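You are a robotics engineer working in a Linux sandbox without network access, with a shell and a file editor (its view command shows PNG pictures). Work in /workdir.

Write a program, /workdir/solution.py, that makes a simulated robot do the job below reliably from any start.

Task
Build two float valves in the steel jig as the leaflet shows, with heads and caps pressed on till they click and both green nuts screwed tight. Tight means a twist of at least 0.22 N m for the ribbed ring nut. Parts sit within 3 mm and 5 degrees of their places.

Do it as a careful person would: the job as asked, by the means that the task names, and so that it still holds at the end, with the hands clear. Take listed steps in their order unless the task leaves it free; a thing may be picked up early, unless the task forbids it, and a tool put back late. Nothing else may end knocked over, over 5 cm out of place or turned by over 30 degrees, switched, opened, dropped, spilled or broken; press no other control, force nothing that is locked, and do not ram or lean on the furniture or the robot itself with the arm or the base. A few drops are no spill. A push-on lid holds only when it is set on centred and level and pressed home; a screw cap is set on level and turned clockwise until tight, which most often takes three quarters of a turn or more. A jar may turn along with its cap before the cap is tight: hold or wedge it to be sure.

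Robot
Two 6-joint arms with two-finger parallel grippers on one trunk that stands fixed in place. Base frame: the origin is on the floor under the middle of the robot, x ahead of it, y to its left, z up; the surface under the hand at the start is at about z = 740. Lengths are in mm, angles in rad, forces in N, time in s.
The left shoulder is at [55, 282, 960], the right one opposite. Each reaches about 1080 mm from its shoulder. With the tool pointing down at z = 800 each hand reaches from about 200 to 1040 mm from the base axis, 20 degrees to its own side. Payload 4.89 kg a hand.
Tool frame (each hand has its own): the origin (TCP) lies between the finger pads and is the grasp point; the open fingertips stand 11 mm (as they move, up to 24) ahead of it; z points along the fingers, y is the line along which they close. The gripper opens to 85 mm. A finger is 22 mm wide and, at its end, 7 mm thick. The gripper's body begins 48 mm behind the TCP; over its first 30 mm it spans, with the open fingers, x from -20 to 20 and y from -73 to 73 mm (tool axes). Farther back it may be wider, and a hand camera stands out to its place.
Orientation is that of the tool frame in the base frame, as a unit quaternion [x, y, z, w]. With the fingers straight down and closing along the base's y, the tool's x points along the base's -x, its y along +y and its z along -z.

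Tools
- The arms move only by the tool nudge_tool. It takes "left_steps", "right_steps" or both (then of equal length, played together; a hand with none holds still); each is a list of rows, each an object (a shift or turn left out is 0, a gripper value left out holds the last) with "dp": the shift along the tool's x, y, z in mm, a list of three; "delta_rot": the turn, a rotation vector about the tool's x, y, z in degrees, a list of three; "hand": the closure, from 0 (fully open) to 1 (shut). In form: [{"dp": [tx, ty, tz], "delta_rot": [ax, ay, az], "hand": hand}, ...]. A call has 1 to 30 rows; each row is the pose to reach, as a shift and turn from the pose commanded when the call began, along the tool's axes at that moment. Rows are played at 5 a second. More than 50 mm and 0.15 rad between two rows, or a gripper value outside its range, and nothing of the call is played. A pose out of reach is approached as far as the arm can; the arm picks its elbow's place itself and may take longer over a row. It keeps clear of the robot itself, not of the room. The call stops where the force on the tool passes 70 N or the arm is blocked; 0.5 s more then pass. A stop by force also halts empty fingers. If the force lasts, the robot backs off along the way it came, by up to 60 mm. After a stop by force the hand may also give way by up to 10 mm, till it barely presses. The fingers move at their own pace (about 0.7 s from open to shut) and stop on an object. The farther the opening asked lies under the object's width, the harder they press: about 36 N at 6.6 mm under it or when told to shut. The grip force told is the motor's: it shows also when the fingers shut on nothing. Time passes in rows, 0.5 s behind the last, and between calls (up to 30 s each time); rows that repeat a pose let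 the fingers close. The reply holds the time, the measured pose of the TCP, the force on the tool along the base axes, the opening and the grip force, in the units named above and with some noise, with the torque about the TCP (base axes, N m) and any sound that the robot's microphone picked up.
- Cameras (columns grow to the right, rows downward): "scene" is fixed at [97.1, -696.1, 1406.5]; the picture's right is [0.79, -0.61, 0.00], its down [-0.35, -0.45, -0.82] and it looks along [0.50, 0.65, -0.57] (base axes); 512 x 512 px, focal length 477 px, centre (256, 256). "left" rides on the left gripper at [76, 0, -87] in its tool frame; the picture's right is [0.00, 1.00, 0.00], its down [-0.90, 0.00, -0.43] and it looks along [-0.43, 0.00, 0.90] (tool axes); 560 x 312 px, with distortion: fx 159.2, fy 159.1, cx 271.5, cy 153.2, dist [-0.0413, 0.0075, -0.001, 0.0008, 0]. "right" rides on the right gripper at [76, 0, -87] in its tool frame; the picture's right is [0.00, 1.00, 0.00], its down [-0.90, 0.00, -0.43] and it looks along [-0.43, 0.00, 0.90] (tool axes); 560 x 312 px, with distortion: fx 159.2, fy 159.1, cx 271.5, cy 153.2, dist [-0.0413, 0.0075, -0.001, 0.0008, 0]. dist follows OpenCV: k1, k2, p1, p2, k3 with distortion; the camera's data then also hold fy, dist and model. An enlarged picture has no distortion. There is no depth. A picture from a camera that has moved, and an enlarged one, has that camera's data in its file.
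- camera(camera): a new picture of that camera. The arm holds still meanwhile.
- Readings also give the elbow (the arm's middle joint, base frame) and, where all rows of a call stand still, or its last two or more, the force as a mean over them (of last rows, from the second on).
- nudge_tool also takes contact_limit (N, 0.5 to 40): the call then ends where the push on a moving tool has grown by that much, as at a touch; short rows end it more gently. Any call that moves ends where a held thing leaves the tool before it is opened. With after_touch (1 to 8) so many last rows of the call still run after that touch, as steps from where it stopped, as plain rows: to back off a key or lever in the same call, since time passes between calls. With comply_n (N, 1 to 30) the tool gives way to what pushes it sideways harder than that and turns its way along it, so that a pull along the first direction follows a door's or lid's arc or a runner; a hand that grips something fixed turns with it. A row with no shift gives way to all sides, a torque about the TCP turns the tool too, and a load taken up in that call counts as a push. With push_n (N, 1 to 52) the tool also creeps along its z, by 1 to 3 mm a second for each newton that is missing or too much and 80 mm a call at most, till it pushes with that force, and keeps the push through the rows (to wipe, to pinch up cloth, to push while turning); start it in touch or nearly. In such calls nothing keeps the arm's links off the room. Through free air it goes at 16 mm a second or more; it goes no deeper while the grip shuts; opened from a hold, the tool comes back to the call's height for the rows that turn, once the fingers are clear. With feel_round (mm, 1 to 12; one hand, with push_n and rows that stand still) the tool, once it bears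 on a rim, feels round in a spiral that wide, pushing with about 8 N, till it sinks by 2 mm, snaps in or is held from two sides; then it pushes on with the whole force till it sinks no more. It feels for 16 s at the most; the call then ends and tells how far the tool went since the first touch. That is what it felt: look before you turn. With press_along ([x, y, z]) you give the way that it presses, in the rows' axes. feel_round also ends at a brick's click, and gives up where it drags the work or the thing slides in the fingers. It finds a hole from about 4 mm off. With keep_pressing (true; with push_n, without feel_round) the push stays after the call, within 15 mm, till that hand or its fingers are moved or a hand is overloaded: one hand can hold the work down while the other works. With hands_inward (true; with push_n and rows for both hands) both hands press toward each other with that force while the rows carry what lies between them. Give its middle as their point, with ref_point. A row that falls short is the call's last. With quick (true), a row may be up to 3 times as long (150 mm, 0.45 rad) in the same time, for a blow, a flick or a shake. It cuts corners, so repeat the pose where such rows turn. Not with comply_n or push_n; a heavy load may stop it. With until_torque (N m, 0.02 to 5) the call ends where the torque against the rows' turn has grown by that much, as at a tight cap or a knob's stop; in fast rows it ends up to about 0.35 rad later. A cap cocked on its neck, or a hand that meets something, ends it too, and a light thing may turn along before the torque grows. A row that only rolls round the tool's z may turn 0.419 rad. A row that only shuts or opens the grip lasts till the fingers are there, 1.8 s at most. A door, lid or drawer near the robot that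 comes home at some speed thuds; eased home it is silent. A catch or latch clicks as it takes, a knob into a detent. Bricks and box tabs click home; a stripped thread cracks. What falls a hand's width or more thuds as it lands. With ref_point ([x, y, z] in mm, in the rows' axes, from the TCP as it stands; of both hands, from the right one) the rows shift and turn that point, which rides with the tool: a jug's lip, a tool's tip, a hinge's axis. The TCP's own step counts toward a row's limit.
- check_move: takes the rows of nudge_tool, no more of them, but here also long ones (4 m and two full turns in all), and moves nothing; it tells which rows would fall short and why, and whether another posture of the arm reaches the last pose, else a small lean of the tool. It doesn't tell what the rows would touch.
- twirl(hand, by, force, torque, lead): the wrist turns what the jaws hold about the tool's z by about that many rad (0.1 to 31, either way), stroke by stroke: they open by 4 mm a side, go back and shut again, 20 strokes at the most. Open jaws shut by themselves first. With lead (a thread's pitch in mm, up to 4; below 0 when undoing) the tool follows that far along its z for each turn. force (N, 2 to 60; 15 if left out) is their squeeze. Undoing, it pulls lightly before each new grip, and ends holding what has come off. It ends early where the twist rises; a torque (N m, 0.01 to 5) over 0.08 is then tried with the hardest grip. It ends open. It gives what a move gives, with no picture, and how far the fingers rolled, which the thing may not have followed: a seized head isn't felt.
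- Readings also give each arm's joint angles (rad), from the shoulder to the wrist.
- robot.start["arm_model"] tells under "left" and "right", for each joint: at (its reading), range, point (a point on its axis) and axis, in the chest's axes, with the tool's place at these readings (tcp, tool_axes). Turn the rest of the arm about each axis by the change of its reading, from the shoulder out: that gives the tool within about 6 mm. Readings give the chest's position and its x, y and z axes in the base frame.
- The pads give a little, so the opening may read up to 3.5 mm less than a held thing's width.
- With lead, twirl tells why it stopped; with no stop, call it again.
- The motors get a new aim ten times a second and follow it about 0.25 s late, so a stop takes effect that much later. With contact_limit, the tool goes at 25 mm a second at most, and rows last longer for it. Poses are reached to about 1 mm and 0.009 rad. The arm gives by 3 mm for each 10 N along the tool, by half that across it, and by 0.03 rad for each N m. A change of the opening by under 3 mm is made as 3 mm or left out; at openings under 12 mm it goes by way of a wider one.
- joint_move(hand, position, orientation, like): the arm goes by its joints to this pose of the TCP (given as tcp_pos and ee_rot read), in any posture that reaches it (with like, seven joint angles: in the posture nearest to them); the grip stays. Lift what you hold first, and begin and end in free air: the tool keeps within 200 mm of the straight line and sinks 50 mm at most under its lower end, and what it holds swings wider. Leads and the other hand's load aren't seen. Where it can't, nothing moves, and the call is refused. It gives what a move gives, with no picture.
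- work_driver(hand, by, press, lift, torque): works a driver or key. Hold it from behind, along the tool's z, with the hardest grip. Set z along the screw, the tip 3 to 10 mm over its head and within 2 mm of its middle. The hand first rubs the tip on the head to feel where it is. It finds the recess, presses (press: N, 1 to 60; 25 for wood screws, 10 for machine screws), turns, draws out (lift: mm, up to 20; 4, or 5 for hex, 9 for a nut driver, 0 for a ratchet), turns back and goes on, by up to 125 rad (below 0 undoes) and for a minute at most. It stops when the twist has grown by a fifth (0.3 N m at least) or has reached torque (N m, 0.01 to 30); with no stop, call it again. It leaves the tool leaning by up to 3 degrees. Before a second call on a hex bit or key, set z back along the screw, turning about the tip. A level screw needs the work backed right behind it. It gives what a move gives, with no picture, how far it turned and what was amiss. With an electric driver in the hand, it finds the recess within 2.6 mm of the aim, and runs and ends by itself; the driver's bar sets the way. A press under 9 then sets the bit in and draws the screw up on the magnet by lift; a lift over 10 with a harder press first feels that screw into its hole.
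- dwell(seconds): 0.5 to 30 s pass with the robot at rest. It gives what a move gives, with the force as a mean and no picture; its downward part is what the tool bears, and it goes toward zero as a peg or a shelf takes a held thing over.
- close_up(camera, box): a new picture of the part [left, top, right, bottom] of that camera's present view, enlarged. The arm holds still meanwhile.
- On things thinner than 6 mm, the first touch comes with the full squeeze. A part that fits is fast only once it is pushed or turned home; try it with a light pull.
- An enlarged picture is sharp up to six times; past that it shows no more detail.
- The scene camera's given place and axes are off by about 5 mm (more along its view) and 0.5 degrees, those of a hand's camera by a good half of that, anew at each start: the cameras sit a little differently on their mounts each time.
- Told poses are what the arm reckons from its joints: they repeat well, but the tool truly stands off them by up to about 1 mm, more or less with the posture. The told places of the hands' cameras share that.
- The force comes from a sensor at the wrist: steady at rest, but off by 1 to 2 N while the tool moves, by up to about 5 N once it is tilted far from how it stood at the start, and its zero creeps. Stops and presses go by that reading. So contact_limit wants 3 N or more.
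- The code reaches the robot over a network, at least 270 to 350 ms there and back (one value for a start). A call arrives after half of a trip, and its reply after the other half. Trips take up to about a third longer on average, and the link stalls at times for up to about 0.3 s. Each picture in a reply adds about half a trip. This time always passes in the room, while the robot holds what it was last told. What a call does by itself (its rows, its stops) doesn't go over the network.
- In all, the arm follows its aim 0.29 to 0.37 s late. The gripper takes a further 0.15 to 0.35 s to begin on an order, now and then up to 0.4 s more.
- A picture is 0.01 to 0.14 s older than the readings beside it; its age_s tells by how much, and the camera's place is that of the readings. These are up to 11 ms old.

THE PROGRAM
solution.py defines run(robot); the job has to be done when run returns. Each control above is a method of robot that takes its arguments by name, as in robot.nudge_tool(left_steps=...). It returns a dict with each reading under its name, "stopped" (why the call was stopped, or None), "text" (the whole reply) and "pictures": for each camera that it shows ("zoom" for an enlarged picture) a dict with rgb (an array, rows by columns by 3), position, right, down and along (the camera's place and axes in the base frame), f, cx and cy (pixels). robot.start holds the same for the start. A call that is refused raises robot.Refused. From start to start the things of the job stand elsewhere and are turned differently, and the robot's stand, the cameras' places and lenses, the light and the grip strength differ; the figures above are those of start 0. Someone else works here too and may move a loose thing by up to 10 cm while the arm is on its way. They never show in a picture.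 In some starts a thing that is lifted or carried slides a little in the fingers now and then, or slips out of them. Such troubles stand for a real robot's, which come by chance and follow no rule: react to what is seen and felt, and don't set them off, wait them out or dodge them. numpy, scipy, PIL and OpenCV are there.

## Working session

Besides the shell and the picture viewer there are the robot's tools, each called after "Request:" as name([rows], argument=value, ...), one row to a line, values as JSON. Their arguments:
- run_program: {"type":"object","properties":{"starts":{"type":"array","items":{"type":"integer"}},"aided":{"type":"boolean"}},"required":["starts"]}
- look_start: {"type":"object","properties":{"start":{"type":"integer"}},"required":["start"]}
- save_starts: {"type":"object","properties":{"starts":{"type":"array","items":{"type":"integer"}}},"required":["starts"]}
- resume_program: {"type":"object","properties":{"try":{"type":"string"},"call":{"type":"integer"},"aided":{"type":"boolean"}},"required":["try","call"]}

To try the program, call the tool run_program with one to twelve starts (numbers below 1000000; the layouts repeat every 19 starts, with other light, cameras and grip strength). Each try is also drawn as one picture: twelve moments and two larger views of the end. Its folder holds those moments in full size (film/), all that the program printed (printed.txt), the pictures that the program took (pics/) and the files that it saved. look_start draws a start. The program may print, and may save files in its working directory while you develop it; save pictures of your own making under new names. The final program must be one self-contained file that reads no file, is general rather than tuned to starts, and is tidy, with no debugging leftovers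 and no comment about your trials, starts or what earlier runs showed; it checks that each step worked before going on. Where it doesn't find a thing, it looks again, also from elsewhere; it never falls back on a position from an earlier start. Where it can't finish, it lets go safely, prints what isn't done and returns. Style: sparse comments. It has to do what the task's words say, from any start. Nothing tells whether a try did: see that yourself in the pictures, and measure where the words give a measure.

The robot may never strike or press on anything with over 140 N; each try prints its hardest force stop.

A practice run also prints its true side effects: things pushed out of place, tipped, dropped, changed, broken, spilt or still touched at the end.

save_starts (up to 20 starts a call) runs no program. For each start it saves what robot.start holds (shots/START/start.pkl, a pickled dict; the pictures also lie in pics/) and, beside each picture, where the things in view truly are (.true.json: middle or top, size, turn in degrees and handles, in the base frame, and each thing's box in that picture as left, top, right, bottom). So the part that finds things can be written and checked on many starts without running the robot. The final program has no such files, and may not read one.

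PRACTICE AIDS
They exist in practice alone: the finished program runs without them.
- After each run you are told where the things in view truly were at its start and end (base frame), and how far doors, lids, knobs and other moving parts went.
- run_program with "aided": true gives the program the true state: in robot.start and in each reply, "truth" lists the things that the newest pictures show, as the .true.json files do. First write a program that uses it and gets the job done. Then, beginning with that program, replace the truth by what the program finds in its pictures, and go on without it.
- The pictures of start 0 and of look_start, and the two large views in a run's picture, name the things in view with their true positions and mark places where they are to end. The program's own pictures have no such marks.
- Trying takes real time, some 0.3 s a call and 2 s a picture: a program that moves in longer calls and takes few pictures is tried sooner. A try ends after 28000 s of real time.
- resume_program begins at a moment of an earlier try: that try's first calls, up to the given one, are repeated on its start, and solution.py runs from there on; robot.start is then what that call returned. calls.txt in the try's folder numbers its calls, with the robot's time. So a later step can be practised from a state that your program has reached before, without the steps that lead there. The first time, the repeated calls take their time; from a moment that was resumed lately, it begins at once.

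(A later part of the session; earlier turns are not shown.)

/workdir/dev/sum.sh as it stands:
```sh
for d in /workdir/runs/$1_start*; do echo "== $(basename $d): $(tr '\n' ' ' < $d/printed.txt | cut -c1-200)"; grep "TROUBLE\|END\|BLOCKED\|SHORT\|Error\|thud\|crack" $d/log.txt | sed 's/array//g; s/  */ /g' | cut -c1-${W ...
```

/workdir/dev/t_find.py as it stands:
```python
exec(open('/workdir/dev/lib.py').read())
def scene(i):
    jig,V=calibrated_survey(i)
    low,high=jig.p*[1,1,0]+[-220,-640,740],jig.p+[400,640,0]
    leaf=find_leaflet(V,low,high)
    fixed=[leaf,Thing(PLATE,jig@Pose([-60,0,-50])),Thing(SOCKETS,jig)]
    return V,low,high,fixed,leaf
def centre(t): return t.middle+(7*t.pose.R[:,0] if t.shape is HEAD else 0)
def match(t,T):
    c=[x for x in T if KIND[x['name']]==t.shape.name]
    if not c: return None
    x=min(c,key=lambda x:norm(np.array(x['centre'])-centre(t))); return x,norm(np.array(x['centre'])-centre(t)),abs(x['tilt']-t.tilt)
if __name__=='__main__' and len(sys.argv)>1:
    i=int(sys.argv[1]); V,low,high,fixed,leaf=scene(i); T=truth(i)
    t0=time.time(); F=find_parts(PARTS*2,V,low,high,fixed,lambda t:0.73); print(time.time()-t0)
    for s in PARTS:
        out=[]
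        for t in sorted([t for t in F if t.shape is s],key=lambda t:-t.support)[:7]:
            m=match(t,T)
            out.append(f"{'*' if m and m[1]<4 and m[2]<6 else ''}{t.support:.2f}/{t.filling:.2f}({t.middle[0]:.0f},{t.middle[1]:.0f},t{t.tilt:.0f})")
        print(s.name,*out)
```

Request:
run_program(starts=[39,40,42,43,44,45,47,48,49,50,52,54])

```text
start 39: the program did not end by itself; ended at 117 s after 86 calls; force stops 0; side effects: none; picture: runs/036_start39/film.png
truly, at the start (base frame, mm): riser tube middle [767.0, 437.0, 757.0], turned -179.0 degrees; height collar middle [646.0, 179.0, 758.0], turned 97.0 degrees; float guard middle [768.0, 188.0, 764.0], turned -90.0 degrees; ring float middle [766.0, 67.0, 771.0], turned -52.0 degrees; inlet filter middle [632.0, 64.0, 768.0], turned -6.0 degrees; rubber diaphragm middle [604.0, 355.0, 747.0], turned 160.0 degrees; pilot insert middle [595.0, 216.0, 759.0], turned -90.0 degrees; riser tube middle [778.0, -243.0, 831.0], turned 75.0 degrees; height collar middle [679.0, -355.0, 758.0], turned -92.0 degrees; float guard middle [796.0, -338.0, 764.0], turned 6.0 degrees; ring float middle [790.0, -472.0, 771.0], turned 101.0 degrees; inlet filter middle [669.0, -525.0, 748.0], turned 1.0 degrees; rubber diaphragm middle [607.0, -270.0, 759.0], turned -148.0 degrees; pilot insert middle [620.0, -329.0, 759.0], turned 75.0 degrees; spout head middle [680.0, 106.0, 772.0], turned -90.0 degrees; ribbed ring nut middle [656.0, 284.0, 754.0], turned 132.0 degrees
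truly, at the end (base frame, mm): riser tube middle [767.0, 437.0, 757.0], turned -179.0 degrees; height collar middle [646.0, 179.0, 758.0], turned 97.0 degrees; float guard middle [768.0, 188.0, 764.0], turned -90.0 degrees; ring float middle [766.0, 67.0, 771.0], turned -52.0 degrees; inlet filter middle [632.0, 64.0, 768.0], turned -6.0 degrees; rubber diaphragm middle [604.0, 355.0, 747.0], turned 160.0 degrees; pilot insert middle [595.0, 216.0, 759.0], turned -90.0 degrees; riser tube middle [778.0, -243.0, 831.0], turned 75.0 degrees; height collar middle [679.0, -355.0, 758.0], turned -92.0 degrees; float guard middle [796.0, -338.0, 764.0], turned 6.0 degrees; ring float middle [790.0, -472.0, 771.0], turned 101.0 degrees; inlet filter middle [669.0, -525.0, 748.0], turned 1.0 degrees; rubber diaphragm middle [607.0, -270.0, 759.0], turned -148.0 degrees; pilot insert middle [620.0, -329.0, 759.0], turned 75.0 degrees; spout head middle [680.0, 106.0, 772.0], turned -90.0 degrees; ribbed ring nut middle [656.0, 284.0, 754.0], turned 132.0 degrees

start 40: the program ran to its end; ended at 879 s after 480 calls; force stops 0; side effects: iv filter2 is still touched; picture: runs/036_start40/film.png
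truly, at the start (base frame, mm): riser tube middle [891.0, 341.0, 757.0], turned 89.0 degrees; height collar middle [656.0, 221.0, 758.0], turned 166.0 degrees; float guard middle [718.0, 238.0, 764.0], turned -90.0 degrees; ring float middle [718.0, 150.0, 771.0], turned -90.0 degrees; inlet filter middle [571.0, 158.0, 768.0], turned -22.0 degrees; rubber diaphragm middle [520.0, 343.0, 753.0], turned 101.0 degrees; pilot insert middle [545.0, 266.0, 759.0], turned -90.0 degrees; riser tube middle [750.0, -242.0, 831.0], turned 19.0 degrees; height collar middle [603.0, -314.0, 758.0], turned 19.0 degrees; float guard middle [718.0, -312.0, 764.0], turned -90.0 degrees; ring float middle [735.0, -422.0, 771.0], turned 162.0 degrees; inlet filter middle [461.0, -335.0, 748.0], turned 109.0 degrees; rubber diaphragm middle [489.0, -224.0, 751.0], turned 89.0 degrees; pilot insert middle [577.0, -392.0, 759.0], turned -1.0 degrees; spout head middle [642.0, 361.0, 762.0], turned 116.0 degrees; ribbed ring nut middle [508.0, 103.0, 752.0], turned -178.0 degrees
truly, at the end (base frame, mm): riser tube middle [610.0, -100.0, 842.0], turned 86.0 degrees; height collar middle [610.0, 19.0, 818.0], turned 171.0 degrees; float guard middle [610.0, 20.0, 848.0], turned -87.0 degrees; ring float middle [610.0, 20.0, 859.0], turned -99.0 degrees; inlet filter middle [611.0, 20.0, 917.0], turned -44.0 degrees; rubber diaphragm middle [520.0, 343.0, 753.0], turned 100.0 degrees; pilot insert middle [545.0, 266.0, 759.0], turned -90.0 degrees; riser tube middle [610.0, 20.0, 842.0], turned -94.0 degrees; height collar middle [610.0, -100.0, 818.0], turned 33.0 degrees; float guard middle [611.0, -100.0, 848.0], turned -93.0 degrees; ring float middle [610.0, -100.0, 859.0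], turned 165.0 degrees; inlet filter middle [541.0, 290.0, 1013.0], turned -94.0 degrees; rubber diaphragm middle [489.0, -224.0, 751.0], turned 89.0 degrees; pilot insert middle [577.0, -392.0, 759.0], turned -1.0 degrees; spout head middle [642.0, 361.0, 762.0], turned 116.0 degrees; ribbed ring nut middle [508.0, 103.0, 752.0], turned -178.0 degrees
The job isn't done: the right arm met something on its way.
The left valve lacks: head, diaphragm, insert, nut, cap.
The right valve lacks: filter, head, diaphragm, insert, nut, cap.
The hands aren't clear: the right arm met something on its way.

start 42: the program did not end by itself; ended at 116 s after 86 calls; force stops 0; side effects: none; picture: runs/036_start42/film.png
truly, at the start (base frame, mm): riser tube middle [801.0, 319.0, 831.0], turned -23.0 degrees; height collar middle [680.0, 240.0, 758.0], turned -90.0 degrees; float guard middle [821.0, 228.0, 762.0], turned -148.0 degrees; ring float middle [806.0, 132.0, 771.0], turned 144.0 degrees; inlet filter middle [729.0, 132.0, 768.0], turned 1.0 degrees; rubber diaphragm middle [547.0, 333.0, 752.0], turned -78.0 degrees; pilot insert middle [595.0, 266.0, 759.0], turned -90.0 degrees; riser tube middle [801.0, -260.0, 831.0], turned -72.0 degrees; height collar middle [669.0, -334.0, 758.0], turned -173.0 degrees; float guard middle [752.0, -330.0, 764.0], turned 1.0 degrees; ring float middle [827.0, -349.0, 768.0], turned -85.0 degrees; inlet filter middle [540.0, -469.0, 748.0], turned 147.0 degrees; rubber diaphragm middle [595.0, -222.0, 759.0], turned -90.0 degrees; pilot insert middle [595.0, -284.0, 759.0], turned -90.0 degrees; spout head middle [680.0, 156.0, 772.0], turned -90.0 degrees; ribbed ring nut middle [680.0, 320.0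, 754.0], turned -90.0 degrees
truly, at the end (base frame, mm): riser tube middle [801.0, 319.0, 831.0], turned -23.0 degrees; height collar middle [680.0, 240.0, 758.0], turned -90.0 degrees; float guard middle [821.0, 228.0, 762.0], turned -148.0 degrees; ring float middle [806.0, 132.0, 771.0], turned 144.0 degrees; inlet filter middle [729.0, 132.0, 768.0], turned 1.0 degrees; rubber diaphragm middle [547.0, 333.0, 752.0], turned -78.0 degrees; pilot insert middle [595.0, 266.0, 759.0], turned -90.0 degrees; riser tube middle [801.0, -260.0, 831.0], turned -72.0 degrees; height collar middle [669.0, -334.0, 758.0], turned -173.0 degrees; float guard middle [752.0, -330.0, 764.0], turned 1.0 degrees; ring float middle [827.0, -349.0, 768.0], turned -85.0 degrees; inlet filter middle [540.0, -469.0, 748.0], turned 147.0 degrees; rubber diaphragm middle [595.0, -222.0, 759.0], turned -90.0 degrees; pilot insert middle [595.0, -284.0, 759.0], turned -90.0 degrees; spout head middle [680.0, 156.0, 772.0], turned -90.0 degrees; ribbed ring nut middle [680.0, 320.0, 754.0], turned -90.0 degrees

start 43: the program did not end by itself; ended at 116 s after 86 calls; force stops 0; side effects: none; picture: runs/036_start43/film.png
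truly, at the start (base frame, mm): riser tube middle [800.0, 398.0, 831.0], turned -147.0 degrees; height collar middle [654.0, 301.0, 758.0], turned 104.0 degrees; float guard middle [768.0, 288.0, 764.0], turned -90.0 degrees; ring float middle [803.0, 192.0, 771.0], turned -72.0 degrees; inlet filter middle [522.0, 222.0, 748.0], turned -78.0 degrees; rubber diaphragm middle [590.0, 436.0, 747.0], turned 66.0 degrees; pilot insert middle [595.0, 316.0, 759.0], turned -90.0 degrees; riser tube middle [807.0, -174.0, 831.0], turned -3.0 degrees; height collar middle [681.0, -215.0, 758.0], turned 0.0 degrees; float guard middle [821.0, -267.0, 762.0], turned 37.0 degrees; ring float middle [802.0, -378.0, 771.0], turned 74.0 degrees; inlet filter middle [629.0, -416.0, 748.0], turned -176.0 degrees; rubber diaphragm middle [595.0, -172.0, 759.0], turned -90.0 degrees; pilot insert middle [595.0, -234.0, 759.0], turned -90.0 degrees; spout head middle [666.0, 151.0, 765.0], turned 90.0 degrees; ribbed ring nut middle [656.0, 380.0, 754.0], turned -16.0 degrees
truly, at the end (base frame, mm): riser tube middle [800.0, 398.0, 831.0], turned -147.0 degrees; height collar middle [654.0, 301.0, 758.0], turned 104.0 degrees; float guard middle [768.0, 288.0, 764.0], turned -90.0 degrees; ring float middle [803.0, 192.0, 771.0], turned -72.0 degrees; inlet filter middle [522.0, 222.0, 748.0], turned -78.0 degrees; rubber diaphragm middle [590.0, 436.0, 747.0], turned 66.0 degrees; pilot insert middle [595.0, 316.0, 759.0], turned -90.0 degrees; riser tube middle [807.0, -174.0, 831.0], turned -3.0 degrees; height collar middle [681.0, -215.0, 758.0], turned 0.0 degrees; float guard middle [821.0, -267.0, 762.0], turned 37.0 degrees; ring float middle [802.0, -378.0, 771.0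], turned 74.0 degrees; inlet filter middle [629.0, -416.0, 748.0], turned -176.0 degrees; rubber diaphragm middle [595.0, -172.0, 759.0], turned -90.0 degrees; pilot insert middle [595.0, -234.0, 759.0], turned -90.0 degrees; spout head middle [666.0, 151.0, 765.0], turned 90.0 degrees; ribbed ring nut middle [656.0, 380.0, 754.0], turned -16.0 degrees

start 44: the program ran to its end; ended at 1653 s after 862 calls; force stops 0; side effects: none; picture: runs/036_start44/film.png
truly, at the start (base frame, mm): riser tube middle [760.0, 444.0, 757.0], turned 162.0 degrees; height collar middle [628.0, 203.0, 758.0], turned -120.0 degrees; float guard middle [718.0, 188.0, 764.0], turned -90.0 degrees; ring float middle [720.0, 72.0, 771.0], turned -118.0 degrees; inlet filter middle [491.0, 108.0, 762.0], turned -149.0 degrees; rubber diaphragm middle [491.0, 285.0, 751.0], turned 63.0 degrees; pilot insert middle [561.0, 237.0, 759.0], turned 134.0 degrees; riser tube middle [750.0, -284.0, 831.0], turned -84.0 degrees; height collar middle [630.0, -360.0, 758.0], turned -90.0 degrees; float guard middle [718.0, -362.0, 764.0], turned -90.0 degrees; ring float middle [702.0, -480.0, 771.0], turned 90.0 degrees; inlet filter middle [502.0, -400.0, 768.0], turned -127.0 degrees; rubber diaphragm middle [545.0, -272.0, 759.0], turned -90.0 degrees; pilot insert middle [545.0, -334.0, 759.0], turned -90.0 degrees; spout head middle [630.0, 106.0, 772.0], turned -90.0 degrees; ribbed ring nut middle [630.0, 270.0, 754.0], turned -90.0 degrees
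truly, at the end (base frame, mm): riser tube middle [610.0, -30.0, 842.0], turned 147.0 degrees; height collar middle [610.0, -30.0, 818.0], turned -153.0 degrees; float guard middle [610.0, -30.0, 848.0], turned -90.0 degrees; ring float middle [611.0, -31.0, 859.0], turned -116.0 degrees; inlet filter middle [609.0, -31.0, 917.0], turned -149.0 degrees; rubber diaphragm middle [610.0, -30.0, 959.0], turned 66.0 degrees; pilot insert middle [611.0, -31.0, 969.0], turned 107.0 degrees; riser tube middle [610.0, -150.0, 842.0], turned -146.0 degrees; height collar middle [610.0, -151.0, 818.0], turned -138.0 degrees; float guard middle [611.0, -150.0, 848.0], turned -91.0 degrees; ring float middle [610.0, -150.0, 859.0], turned 91.0 degrees; rubber diaphragm middle [610.0, -150.0, 959.0], turned -92.0 degrees; pilot insert middle [611.0, -150.0, 969.0], turned -88.0 degrees; spout head middle [610.0, -37.0, 935.0], turned -89.0 degrees; ribbed ring nut middle [611.0, -31.0, 960.0], turned -98.0 degrees; dust cap middle [611.0, -31.0, 979.0], turned -10.0 degrees
Both valves are built.

start 45: the program did not end by itself; ended at 124 s after 86 calls; force stops 0; side effects: none; picture: runs/036_start45/film.png
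truly, at the start (base frame, mm): riser tube middle [757.0, 292.0, 831.0], turned -19.0 degrees; height collar middle [630.0, 190.0, 758.0], turned -90.0 degrees; float guard middle [772.0, 193.0, 762.0], turned -59.0 degrees; ring float middle [705.0, 85.0, 771.0], turned -119.0 degrees; inlet filter middle [541.0, 21.0, 748.0], turned -15.0 degrees; rubber diaphragm middle [462.0, 279.0, 747.0], turned 7.0 degrees; pilot insert middle [545.0, 216.0, 759.0], turned -90.0 degrees; riser tube middle [709.0, -252.0, 831.0], turned -176.0 degrees; height collar middle [644.0, -355.0, 758.0], turned -92.0 degrees; float guard middle [716.0, -355.0, 764.0], turned -106.0 degrees; ring float middle [766.0, -494.0, 769.0], turned 17.0 degrees; inlet filter middle [491.0, -432.0, 762.0], turned 149.0 degrees; rubber diaphragm middle [560.0, -241.0, 756.0], turned 69.0 degrees; pilot insert middle [559.0, -326.0, 759.0], turned -92.0 degrees; spout head middle [630.0, 106.0, 772.0], turned -90.0 degrees; ribbed ring nut middle [616.0, 313.0, 754.0], turned -37.0 degrees
truly, at the end (base frame, mm): riser tube middle [757.0, 292.0, 831.0], turned -19.0 degrees; height collar middle [630.0, 190.0, 758.0], turned -90.0 degrees; float guard middle [772.0, 193.0, 762.0], turned -59.0 degrees; ring float middle [705.0, 85.0, 771.0], turned -119.0 degrees; inlet filter middle [541.0, 21.0, 748.0], turned -15.0 degrees; rubber diaphragm middle [462.0, 279.0, 747.0], turned 7.0 degrees; pilot insert middle [545.0, 216.0, 759.0], turned -90.0 degrees; riser tube middle [709.0, -252.0, 831.0], turned -176.0 degrees; height collar middle [644.0, -355.0, 758.0], turned -92.0 degrees; float guard middle [716.0, -355.0, 764.0], turned -106.0 degrees; ring float middle [766.0, -494.0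, 769.0], turned 17.0 degrees; inlet filter middle [491.0, -432.0, 762.0], turned 149.0 degrees; rubber diaphragm middle [560.0, -241.0, 756.0], turned 69.0 degrees; pilot insert middle [559.0, -326.0, 759.0], turned -92.0 degrees; spout head middle [630.0, 106.0, 772.0], turned -90.0 degrees; ribbed ring nut middle [616.0, 313.0, 754.0], turned -37.0 degrees

start 47: the program ran to its end; ended at 1812 s after 945 calls; force stops 0; side effects: none; picture: runs/036_start47/film.png
truly, at the start (base frame, mm): riser tube middle [827.0, 160.0, 757.0], turned -128.0 degrees; height collar middle [644.0, 196.0, 758.0], turned 103.0 degrees; float guard middle [724.0, 182.0, 764.0], turned -90.0 degrees; ring float middle [739.0, 66.0, 771.0], turned -133.0 degrees; inlet filter middle [564.0, 67.0, 768.0], turned -43.0 degrees; rubber diaphragm middle [506.0, 340.0, 747.0], turned 40.0 degrees; pilot insert middle [577.0, 208.0, 759.0], turned 173.0 degrees; riser tube middle [718.0, -277.0, 833.0], turned -90.0 degrees; height collar middle [600.0, -358.0, 758.0], turned -74.0 degrees; float guard middle [694.0, -370.0, 764.0], turned -171.0 degrees; ring float middle [775.0, -445.0, 769.0], turned -1.0 degrees; inlet filter middle [504.0, -451.0, 768.0], turned 11.0 degrees; rubber diaphragm middle [569.0, -278.0, 756.0], turned -158.0 degrees; pilot insert middle [545.0, -334.0, 759.0], turned -90.0 degrees; spout head middle [635.0, 100.0, 772.0], turned -90.0 degrees; ribbed ring nut middle [624.0, 309.0, 753.0], turned 59.0 degrees
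truly, at the end (base frame, mm): riser tube middle [610.0, -30.0, 842.0], turned -146.0 degrees; height collar middle [610.0, -30.0, 818.0], turned 100.0 degrees; float guard middle [610.0, -31.0, 848.0], turned -86.0 degrees; ring float middle [610.0, -30.0, 859.0], turned -132.0 degrees; inlet filter middle [610.0, -30.0, 917.0], turned 8.0 degrees; rubber diaphragm middle [612.0, -31.0, 960.0], turned 45.0 degrees; pilot insert middle [612.0, -31.0, 971.0], turned -158.0 degrees; riser tube middle [610.0, -151.0, 842.0], turned -90.0 degrees; height collar middle [610.0, -151.0, 818.0], turned -68.0 degrees; float guard middle [611.0, -150.0, 848.0], turned -169.0 degrees; ring float middle [610.0, -151.0, 859.0], turned -1.0 degrees; inlet filter middle [609.0, -151.0, 917.0], turned 13.0 degrees; rubber diaphragm middle [610.0, -151.0, 959.0], turned -138.0 degrees; pilot insert middle [611.0, -150.0, 970.0], turned -85.0 degrees; spout head middle [611.0, -37.0, 936.0], turned -90.0 degrees; ribbed ring nut middle [612.0, -31.0, 961.0], turned 137.0 degrees
Both valves are built.

start 48: the program ran to its end; ended at 1630 s after 842 calls; force stops 0; side effects: none; picture: runs/036_start48/film.png
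truly, at the start (base frame, mm): riser tube middle [891.0, 329.0, 757.0], turned -88.0 degrees; height collar middle [604.0, 226.0, 758.0], turned -132.0 degrees; float guard middle [718.0, 238.0, 764.0], turned -90.0 degrees; ring float middle [771.0, 152.0, 769.0], turned 93.0 degrees; inlet filter middle [653.0, 102.0, 762.0], turned -2.0 degrees; rubber diaphragm middle [544.0, 364.0, 752.0], turned 55.0 degrees; pilot insert middle [545.0, 266.0, 759.0], turned -90.0 degrees; riser tube middle [701.0, -199.0, 831.0], turned -49.0 degrees; height collar middle [630.0, -310.0, 758.0], turned -90.0 degrees; float guard middle [493.0, -394.0, 763.0], turned -104.0 degrees; ring float middle [771.0, -439.0, 769.0], turned 41.0 degrees; inlet filter middle [572.0, -399.0, 768.0], turned -90.0 degrees; rubber diaphragm middle [513.0, -195.0, 753.0], turned 103.0 degrees; pilot insert middle [545.0, -284.0, 759.0], turned -90.0 degrees; spout head middle [582.0, 114.0, 762.0], turned -107.0 degrees; ribbed ring nut middle [626.0, 341.0, 754.0], turned -124.0 degrees
truly, at the end (base frame, mm): riser tube middle [610.0, 20.0, 842.0], turned -148.0 degrees; height collar middle [610.0, 20.0, 818.0], turned -135.0 degrees; float guard middle [611.0, 20.0, 848.0], turned -90.0 degrees; ring float middle [610.0, 19.0, 859.0], turned 93.0 degrees; inlet filter middle [610.0, 19.0, 917.0], turned -19.0 degrees; rubber diaphragm middle [612.0, 19.0, 959.0], turned -35.0 degrees; pilot insert middle [612.0, 20.0, 969.0], turned -91.0 degrees; riser tube middle [610.0, -100.0, 842.0], turned -32.0 degrees; height collar middle [610.0, -101.0, 818.0], turned -124.0 degrees; float guard middle [609.0, -101.0, 848.0], turned -106.0 degrees; ring float middle [609.0, -101.0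, 859.0], turned 42.0 degrees; inlet filter middle [610.0, -100.0, 917.0], turned -101.0 degrees; rubber diaphragm middle [610.0, -100.0, 959.0], turned 104.0 degrees; pilot insert middle [610.0, -101.0, 969.0], turned -105.0 degrees; spout head middle [611.0, 13.0, 935.0], turned -91.0 degrees; ribbed ring nut middle [612.0, 20.0, 960.0], turned -137.0 degrees
Both valves are built.

start 49: the program ran to its end; ended at 1574 s after 823 calls; force stops 0; side effects: none; picture: runs/036_start49/film.png
truly, at the start (base frame, mm): riser tube middle [781.0, 371.0, 833.0], turned -91.0 degrees; height collar middle [706.0, 269.0, 758.0], turned 4.0 degrees; float guard middle [779.0, 286.0, 764.0], turned -91.0 degrees; ring float middle [775.0, 190.0, 771.0], turned 144.0 degrees; inlet filter middle [621.0, 201.0, 770.0], turned 43.0 degrees; rubber diaphragm middle [507.0, 293.0, 747.0], turned -167.0 degrees; pilot insert middle [607.0, 318.0, 759.0], turned -91.0 degrees; riser tube middle [940.0, -176.0, 757.0], turned -83.0 degrees; height collar middle [704.0, -252.0, 758.0], turned 20.0 degrees; float guard middle [786.0, -265.0, 764.0], turned -82.0 degrees; ring float middle [768.0, -350.0, 771.0], turned -90.0 degrees; inlet filter middle [574.0, -255.0, 768.0], turned -76.0 degrees; rubber diaphragm middle [608.0, -141.0, 753.0], turned -178.0 degrees; pilot insert middle [579.0, -205.0, 759.0], turned -163.0 degrees; spout head middle [689.0, 206.0, 772.0], turned -91.0 degrees; ribbed ring nut middle [679.0, 376.0, 754.0], turned 37.0 degrees
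truly, at the end (base frame, mm): riser tube middle [660.0, 70.0, 842.0], turned -90.0 degrees; height collar middle [660.0, 70.0, 818.0], turned -36.0 degrees; float guard middle [659.0, 70.0, 848.0], turned -90.0 degrees; ring float middle [660.0, 71.0, 859.0], turned 146.0 degrees; inlet filter middle [660.0, 70.0, 917.0], turned 16.0 degrees; rubber diaphragm middle [660.0, 70.0, 959.0], turned -166.0 degrees; pilot insert middle [661.0, 70.0, 970.0], turned -80.0 degrees; riser tube middle [660.0, -50.0, 842.0], turned -88.0 degrees; height collar middle [660.0, -50.0, 818.0], turned 53.0 degrees; float guard middle [660.0, -50.0, 848.0], turned -95.0 degrees; ring float middle [660.0, -50.0, 859.0], turned -87.0 degrees; inlet filter middle [660.0, -50.0, 917.0], turned -72.0 degrees; rubber diaphragm middle [660.0, -49.0, 959.0], turned 134.0 degrees; pilot insert middle [661.0, -50.0, 970.0], turned 121.0 degrees; spout head middle [660.0, 63.0, 935.0], turned -91.0 degrees; ribbed ring nut middle [661.0, 70.0, 960.0], turned 23.0 degrees
Both valves are built.

start 50: the program did not end by itself; ended at 119 s after 86 calls; force stops 0; side effects: none; picture: runs/036_start50/film.png
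truly, at the start (base frame, mm): riser tube middle [681.0, 321.0, 831.0], turned 127.0 degrees; height collar middle [630.0, 240.0, 758.0], turned -90.0 degrees; float guard middle [718.0, 238.0, 764.0], turned -90.0 degrees; ring float middle [755.0, 106.0, 769.0], turned 157.0 degrees; inlet filter middle [570.0, 150.0, 768.0], turned 129.0 degrees; rubber diaphragm middle [495.0, 337.0, 752.0], turned -120.0 degrees; pilot insert middle [545.0, 266.0, 759.0], turned -90.0 degrees; riser tube middle [747.0, -173.0, 825.0], turned -148.0 degrees; height collar middle [630.0, -310.0, 758.0], turned -90.0 degrees; float guard middle [736.0, -301.0, 764.0], turned -176.0 degrees; ring float middle [738.0, -422.0, 771.0], turned 38.0 degrees; inlet filter middle [575.0, -479.0, 748.0], turned 17.0 degrees; rubber diaphragm middle [543.0, -186.0, 752.0], turned -176.0 degrees; pilot insert middle [545.0, -284.0, 759.0], turned -90.0 degrees; spout head middle [630.0, 156.0, 772.0], turned -90.0 degrees; ribbed ring nut middle [497.0, 165.0, 754.0], turned -66.0 degrees
truly, at the end (base frame, mm): riser tube middle [681.0, 321.0, 831.0], turned 127.0 degrees; height collar middle [630.0, 240.0, 758.0], turned -90.0 degrees; float guard middle [718.0, 238.0, 764.0], turned -90.0 degrees; ring float middle [755.0, 106.0, 769.0], turned 157.0 degrees; inlet filter middle [570.0, 150.0, 768.0], turned 129.0 degrees; rubber diaphragm middle [495.0, 337.0, 752.0], turned -120.0 degrees; pilot insert middle [545.0, 266.0, 759.0], turned -90.0 degrees; riser tube middle [747.0, -173.0, 825.0], turned -148.0 degrees; height collar middle [630.0, -310.0, 758.0], turned -90.0 degrees; float guard middle [736.0, -301.0, 764.0], turned -176.0 degrees; ring float middle [738.0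, -422.0, 771.0], turned 38.0 degrees; inlet filter middle [575.0, -479.0, 748.0], turned 17.0 degrees; rubber diaphragm middle [543.0, -186.0, 752.0], turned -176.0 degrees; pilot insert middle [545.0, -284.0, 759.0], turned -90.0 degrees; spout head middle [630.0, 156.0, 772.0], turned -90.0 degrees; ribbed ring nut middle [497.0, 165.0, 754.0], turned -66.0 degrees

start 52: the program ran to its end; ended at 1634 s after 817 calls; force stops 0; side effects: none; picture: runs/036_start52/film.png
truly, at the start (base frame, mm): riser tube middle [747.0, 357.0, 831.0], turned -88.0 degrees; height collar middle [659.0, 193.0, 758.0], turned -99.0 degrees; float guard middle [745.0, 266.0, 764.0], turned 95.0 degrees; ring float middle [742.0, 173.0, 771.0], turned 54.0 degrees; inlet filter middle [524.0, 115.0, 768.0], turned -97.0 degrees; rubber diaphragm middle [569.0, 362.0, 753.0], turned -114.0 degrees; pilot insert middle [553.0, 268.0, 759.0], turned -87.0 degrees; riser tube middle [718.0, -227.0, 833.0], turned -90.0 degrees; height collar middle [630.0, -310.0, 758.0], turned -90.0 degrees; float guard middle [718.0, -312.0, 764.0], turned -90.0 degrees; ring float middle [711.0, -384.0, 771.0], turned -2.0 degrees; inlet filter middle [740.0, -183.0, 762.0], turned -179.0 degrees; rubber diaphragm middle [545.0, -222.0, 759.0], turned -90.0 degrees; pilot insert middle [572.0, -306.0, 759.0], turned 34.0 degrees; spout head middle [646.0, 133.0, 763.0], turned 178.0 degrees; ribbed ring nut middle [630.0, 346.0, 754.0], turned 97.0 degrees
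truly, at the end (base frame, mm): riser tube middle [610.0, 20.0, 842.0], turned -26.0 degrees; height collar middle [610.0, 20.0, 818.0], turned -148.0 degrees; float guard middle [610.0, 20.0, 848.0], turned 104.0 degrees; ring float middle [610.0, 20.0, 859.0], turned 56.0 degrees; inlet filter middle [610.0, 19.0, 917.0], turned -94.0 degrees; rubber diaphragm middle [610.0, 19.0, 959.0], turned -144.0 degrees; pilot insert middle [610.0, 18.0, 970.0], turned -86.0 degrees; riser tube middle [610.0, -100.0, 842.0], turned -93.0 degrees; height collar middle [610.0, -100.0, 818.0], turned -123.0 degrees; float guard middle [610.0, -100.0, 848.0], turned -126.0 degrees; ring float middle [610.0, -100.0, 859.0], turned -3.0 degrees; inlet filter middle [610.0, -100.0, 917.0], turned 166.0 degrees; rubber diaphragm middle [610.0, -101.0, 959.0], turned -92.0 degrees; pilot insert middle [611.0, -102.0, 969.0], turned 30.0 degrees; spout head middle [610.0, 13.0, 935.0], turned -90.0 degrees; ribbed ring nut middle [610.0, 19.0, 960.0], turned 86.0 degrees
Both valves are built.

start 54: the program ran to its end; ended at 1267 s after 732 calls; force stops 0; side effects: none; picture: runs/036_start54/film.png
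truly, at the start (base frame, mm): riser tube middle [803.0, 290.0, 831.0], turned 53.0 degrees; height collar middle [696.0, 160.0, 758.0], turned 90.0 degrees; float guard middle [723.0, 223.0, 764.0], turned 82.0 degrees; ring float middle [803.0, 88.0, 771.0], turned 2.0 degrees; inlet filter middle [594.0, 70.0, 768.0], turned 120.0 degrees; rubber diaphragm middle [509.0, 148.0, 747.0], turned 63.0 degrees; pilot insert middle [644.0, 213.0, 759.0], turned -102.0 degrees; riser tube middle [611.0, -477.0, 831.0], turned 131.0 degrees; height collar middle [680.0, -360.0, 758.0], turned -90.0 degrees; float guard middle [782.0, -350.0, 764.0], turned 32.0 degrees; ring float middle [796.0, -455.0, 771.0], turned 137.0 degrees; inlet filter middle [518.0, -308.0, 748.0], turned -112.0 degrees; rubber diaphragm middle [543.0, -462.0, 751.0], turned -104.0 degrees; pilot insert middle [595.0, -334.0, 759.0], turned -90.0 degrees; spout head middle [665.0, 78.0, 763.0], turned 140.0 degrees; ribbed ring nut middle [685.0, 312.0, 754.0], turned 40.0 degrees
truly, at the end (base frame, mm): riser tube middle [364.0, 66.0, 768.0], turned -88.0 degrees; height collar middle [346.0, 66.0, 769.0], turned -82.0 degrees; float guard middle [391.0, 66.0, 768.0], turned -90.0 degrees; ring float middle [406.0, 66.0, 767.0], turned 88.0 degrees; inlet filter middle [439.0, 65.0, 762.0], turned -9.0 degrees; rubber diaphragm middle [509.0, 148.0, 747.0], turned 63.0 degrees; pilot insert middle [644.0, 213.0, 759.0], turned -102.0 degrees; riser tube middle [660.0, -150.0, 842.0], turned 147.0 degrees; height collar middle [661.0, -150.0, 818.0], turned -54.0 degrees; float guard middle [661.0, -150.0, 848.0], turned 44.0 degrees; ring float middle [660.0, -151.0, 859.0], turned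 134.0 degrees; inlet filter middle [660.0, -150.0, 917.0], turned 107.0 degrees; rubber diaphragm middle [543.0, -462.0, 751.0], turned -104.0 degrees; pilot insert middle [595.0, -334.0, 759.0], turned -90.0 degrees; spout head middle [459.0, 71.0, 759.0], turned 90.0 degrees; ribbed ring nut middle [685.0, 312.0, 754.0], turned 40.0 degrees
The job isn't done: the fingers didn't close on the head.
The left valve lacks: head, diaphragm, insert, nut, cap.
The right valve lacks: diaphragm, insert, nut, cap.
```

```bash
cd /workdir && ls runs | tail -13 && bash dev/sum.sh 036
```

```text
035_start0
036_start39
036_start40
036_start42
036_start43
036_start44
036_start45
036_start47
036_start48
036_start49
036_start50
036_start52
036_start54
== 036_start39: 
== 036_start40: The job isn't done: the right arm met something on its way. The left valve lacks: head, diaphragm, insert, nut, cap. The right valve lacks: filter, head, diaphragm, insert, nut, cap. The hands aren't 
[98 145s] TROUBLE the tube slipped from the fingers
[467 858s] SHORT right [0.8 0.1 6.6] [0.1 0.2 0.1] F [-1.1 0.6 2.3] q [ 8.4 9.1 21.8 46.5 23.2 0.1] | 
[468 859s] SHORT right [ 98.2 325. 120.8] [ -3.8 -89.7 -3.7] F [-1.1 0.3 2.3] q [ 8.3 9.1 21.8 46.5 23.2 0.1] | 
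[468 859s] BLOCKED right [441.4 -44.1 929.2] [ 539.6 -369.1 1050. ] [-1.1 0.3 2.3] [-0. 0.3 -0.2]
[468 859s] TROUBLE the right arm met something on its way
[470 865s] SHORT right [ 38.2 434.9 80.8] [ -3.8 -89.7 -3.7] F [-1. 0.5 2.2] q [ 8.3 9.1 21.8 46.5 23.2 0.1] | 
[470 865s] BLOCKED right [441.4 -44.2 929.2] [ 479.6 -479.1 1010. ] [-1. 0.5 2.2] [-0. 0.3 -0.2]
[470 865s] TROUBLE the right arm met something on its way
[471 866s] SHORT right [ 98.2 324.9 120.8] [ -3.8 -89.7 -3.7] F [-1. 0.6 2.3] q [ 8.3 9.1 21.8 46.5 23.2 0.1] | 
[471 866s] BLOCKED right [441.4 -44.2 929.2] [ 539.6 -369.1 1050. ] [-1. 0.6 2.3] [-0. 0.3 -0.2]
[471 866s] TROUBLE the right arm met something on its way
[472 868s] SHORT right [ 38.2 434.9 80.8] [ -3.8 -89.7 -3.7] F [-0.9 0.6 2.3] q [ 8.3 9.1 21.8 46.5 23.2 0.1] | 
[472 868s] BLOCKED right [441.4 -44.2 929.2] [ 479.6 -479.1 1010. ] [-0.9 0.6 2.3] [-0. 0.3 -0.2]
[472 868s] TROUBLE the right arm met something on its way
[473 869s] SHORT right [ 98.2 324.9 120.8] [ -3.8 -89.7 -3.7] F [-1. 0.4 2.2] q [ 8.3 9.1 21.8 46.5 23.2 0.1] | 
[473 869s] BLOCKED right [441.4 -44.2 929.2] [ 539.6 -369.1 1050. ] [-1. 0.4 2.2] [-0. 0.3 -0.2]
[473 869s] TROUBLE the right arm met something on its way
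[474 870s] SHORT right [ 38.2 434.9 80.8] [ -3.8 -89.8 -3.7] F [-1.1 0.6 2.1] q [ 8.3 9.1 21.8 46.5 23.2 0.1] | 
[474 870s] BLOCKED right [441.4 -44.2 929.2] [ 479.6 -479.1 1010. ] [-1.1 0.6 2.1] [-0. 0.3 -0.2]
[474 870s] TROUBLE the right arm met something on its way
[475 872s] SHORT right [ 98.2 324.9 120.8] [ -3.8 -89.7 -3.7] F [-1. 0.4 2.2] q [ 8.3 9.1 21.8 46.5 23.2 0.1] | 
[475 872s] BLOCKED right [441.4 -44.2 929.2] [ 539.6 -369.1 1050. ] [-1. 0.4 2.2] [-0. 0.3 -0.2]
[475 872s] TROUBLE the right arm met something on its way
[476 873s] SHORT right [ 38.2 434.9 80.8] [ -3.8 -89.7 -3.7] F [-1. 0.4 2.3] q [ 8.3 9.1 21.8 46.5 23.2 0.1] | 
[476 873s] BLOCKED right [441.4 -44.2 929.2] [ 479.6 -479.1 1010. ] [-1. 0.4 2.3] [-0. 0.3 -0.2]
[476 873s] TROUBLE the right arm met something on its way
[477 875s] SHORT right [ 98.2 324.9 120.8] [ -3.8 -89.7 -3.7] F [-0.9 0.5 2.3] q [ 8.3 9.1 21.8 46.5 23.2 0.1] | 
[477 875s] BLOCKED right [441.4 -44.2 929.2] [ 539.6 -369.1 1050. ] [-0.9 0.5 2.3] [-0. 0.3 -0.2]
[477 875s] TROUBLE the right arm met something on its way
[478 876s] SHORT right [ 38.2 434.9 80.8] [ -3.8 -89.7 -3.7] F [-1.1 0.7 2.4] q [ 8.3 9.1 21.8 46.5 23.2 0.1] | 
[478 876s] BLOCKED right [441.4 -44.2 929.2] [ 479.6 -479.1 1010. ] [-1.1 0.7 2.4] [-0. 0.4 -0.2]
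[478 876s] TROUBLE the right arm met something on its way
[479 878s] SHORT right [ 98.2 324.9 120.8] [ -3.8 -89.7 -3.7] F [-0.9 0.6 2.1] q [ 8.3 9.1 21.8 46.5 23.2 0.1] | 
[479 878s] BLOCKED right [441.4 -44.2 929.2] [ 539.6 -369.1 1050. ] [-0.9 0.6 2.1] [-0. 0.3 -0.2]
[479 878s] TROUBLE the right arm met something on its way
[480 879s] SHORT right [ 38.2 434.9 80.8] [ -3.8 -89.7 -3.7] F [-0.9 0.6 2.3] q [ 8.3 9.1 21.8 46.5 23.2 0.1] | 
[480 879s] BLOCKED right [441.4 -44.2 929.2] [ 479.6 -479.1 1010. ] [-0.9 0.6 2.3] [-0. 0.3 -0.2]
[480 879s] TROUBLE the right arm met something on its way
[480 879s] END cpu 58.32 real 720.86 MB 702
== 036_start42: 
== 036_start43: 
== 036_start44: Both valves are built. 
[862 1653s] END cpu 74.82 real 1555.5 MB 732
== 036_start45: 
== 036_start47: Both valves are built. 
[171 307s] TROUBLE there is no way to grip the collar
[623 1070s] TROUBLE the insert doesn't sit right on the left valve
[660 1126s] TROUBLE the insert doesn't sit right on the left valve
[694 1177s] TROUBLE the insert doesn't sit right on the left valve
[945 1812s] END cpu 81.06 real 1666.35 MB 748
== 036_start48: Both valves are built. 
[842 1630s] END cpu 74.24 real 1539.06 MB 734
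== 036_start49: Both valves are built. 
[823 1573s] END cpu 75.72 real 1533.74 MB 755
== 036_start50: 
== 036_start52: Both valves are built. 
[817 1633s] END cpu 74.31 real 1513.6 MB 669
== 036_start54: The job isn't done: the fingers didn't close on the head. The left valve lacks: head, diaphragm, insert, nut, cap. The right valve lacks: diaphragm, insert, nut, cap. 
[592 1012s] TROUBLE the head doesn't sit right on the left valve
[615 1045s] TROUBLE the tube of the left valve isn't at its place
[625 1062s] TROUBLE the head has gone from its place
[670 1144s] TROUBLE the fingers didn't close on the head
[707 1212s] TROUBLE the fingers didn't close on the head
[726 1249s] TROUBLE the fingers didn't close on the head
[732 1266s] END cpu 88.68 real 1095.28 MB 775
```

```bash
cd /workdir
ls -la runs/036_start39; cat runs/036_start39/printed.txt; tail -3 runs/036_start39/log.txt | cut -c1-200; tail -2 runs/036_start39/calls.txt; free -m; nproc; cat dev/t_findall.py | cut -c1-220; cat dev/findall.sh
```

```text
total 1164
drwxr-xr-x  4 agent agent    4096 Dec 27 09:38 .
drwxr-xr-x 84 agent agent    4096 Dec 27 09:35 ..
-rw-r--r--  1 agent agent    1709 Jan  1  1970 calls.txt
drwxr-xr-x  2 agent agent    4096 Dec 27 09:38 film
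-rw-r--r--  1 agent agent 1062527 Jan  1  1970 film.png
-rw-r--r--  1 agent agent    1291 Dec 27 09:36 log.txt
drwxr-xr-x  2 agent agent    4096 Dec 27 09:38 pics
-rw-r--r--  1 agent agent       0 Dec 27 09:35 printed.txt
-rw-r--r--  1 agent agent   99378 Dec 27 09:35 solution.py
[84 114s] way right [array([ 881., -519., 1010.])]
[86 116s]    pin 0.33 [604.7 355.8 754.6]
[86 116s]    pin 0.52 [ 608.2 -269.8  766.1]
85 116.4 s nudge_tool
86 116.7 s close_up
               total        used        free      shared  buff/cache   available
Mem:            3984         359        3628          13         223        3624
Swap:              0           0           0
2
import sys; args=sys.argv[1:]; __name__='x'
exec(open('/workdir/dev/t_find.py').read())
for i in map(int,args):
    V,low,high,fixed,leaf=scene(i); T=truth(i)
    t0=time.time(); F=find_parts(PARTS*2,V,low,high,fixed,lambda t:0.73); out=[]
    for x in T:
        c=[t for t in F if t.shape.name==KIND[x['name']]]
        t=min(c,key=lambda t:norm(centre(t)-x['centre'])) if c else None
        if t is None or norm(centre(t)-x['centre'])>15: out.append(f"MISS {KIND[x['name']]} {x['centre']} t{x['tilt']}")
        elif norm(centre(t)-x['centre'])>4 or abs(t.tilt-x['tilt'])>8: out.append(f"{t.shape.name} d{norm(centre(t)-x['centre']):.0f} t{t.tilt:.0f}/{x['tilt']} s{t.support:.2f}")
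    for s in PARTS:
        n=sum(t.shape is s for t in F)
        if n!=2: out.append(f"{n} {s.name}")
    print(i,'%.0fs'%(time.time()-t0),'|','; '.join(out),[(t.shape.name,round(t.tilt)) for t in F if t.tilt>30 and t.shape in(HEAD,NUT,CAP)],flush=True)
    pickle.dump([(t.shape.name,t.pose.p,t.pose.R) for t in F],open(f'/workdir/dev/found_{i}.pkl','wb'))
cd /workdir; export OMP_NUM_THREADS=1 OPENBLAS_NUM_THREADS=1
python dev/t_findall.py 0 1 2 3 4 5 6 7 8 9 > /tmp/o1 2>&1 &
python dev/t_findall.py 10 11 12 13 14 15 16 17 18 > /tmp/o2 2>&1; wait; cat /tmp/o1 /tmp/o2
```

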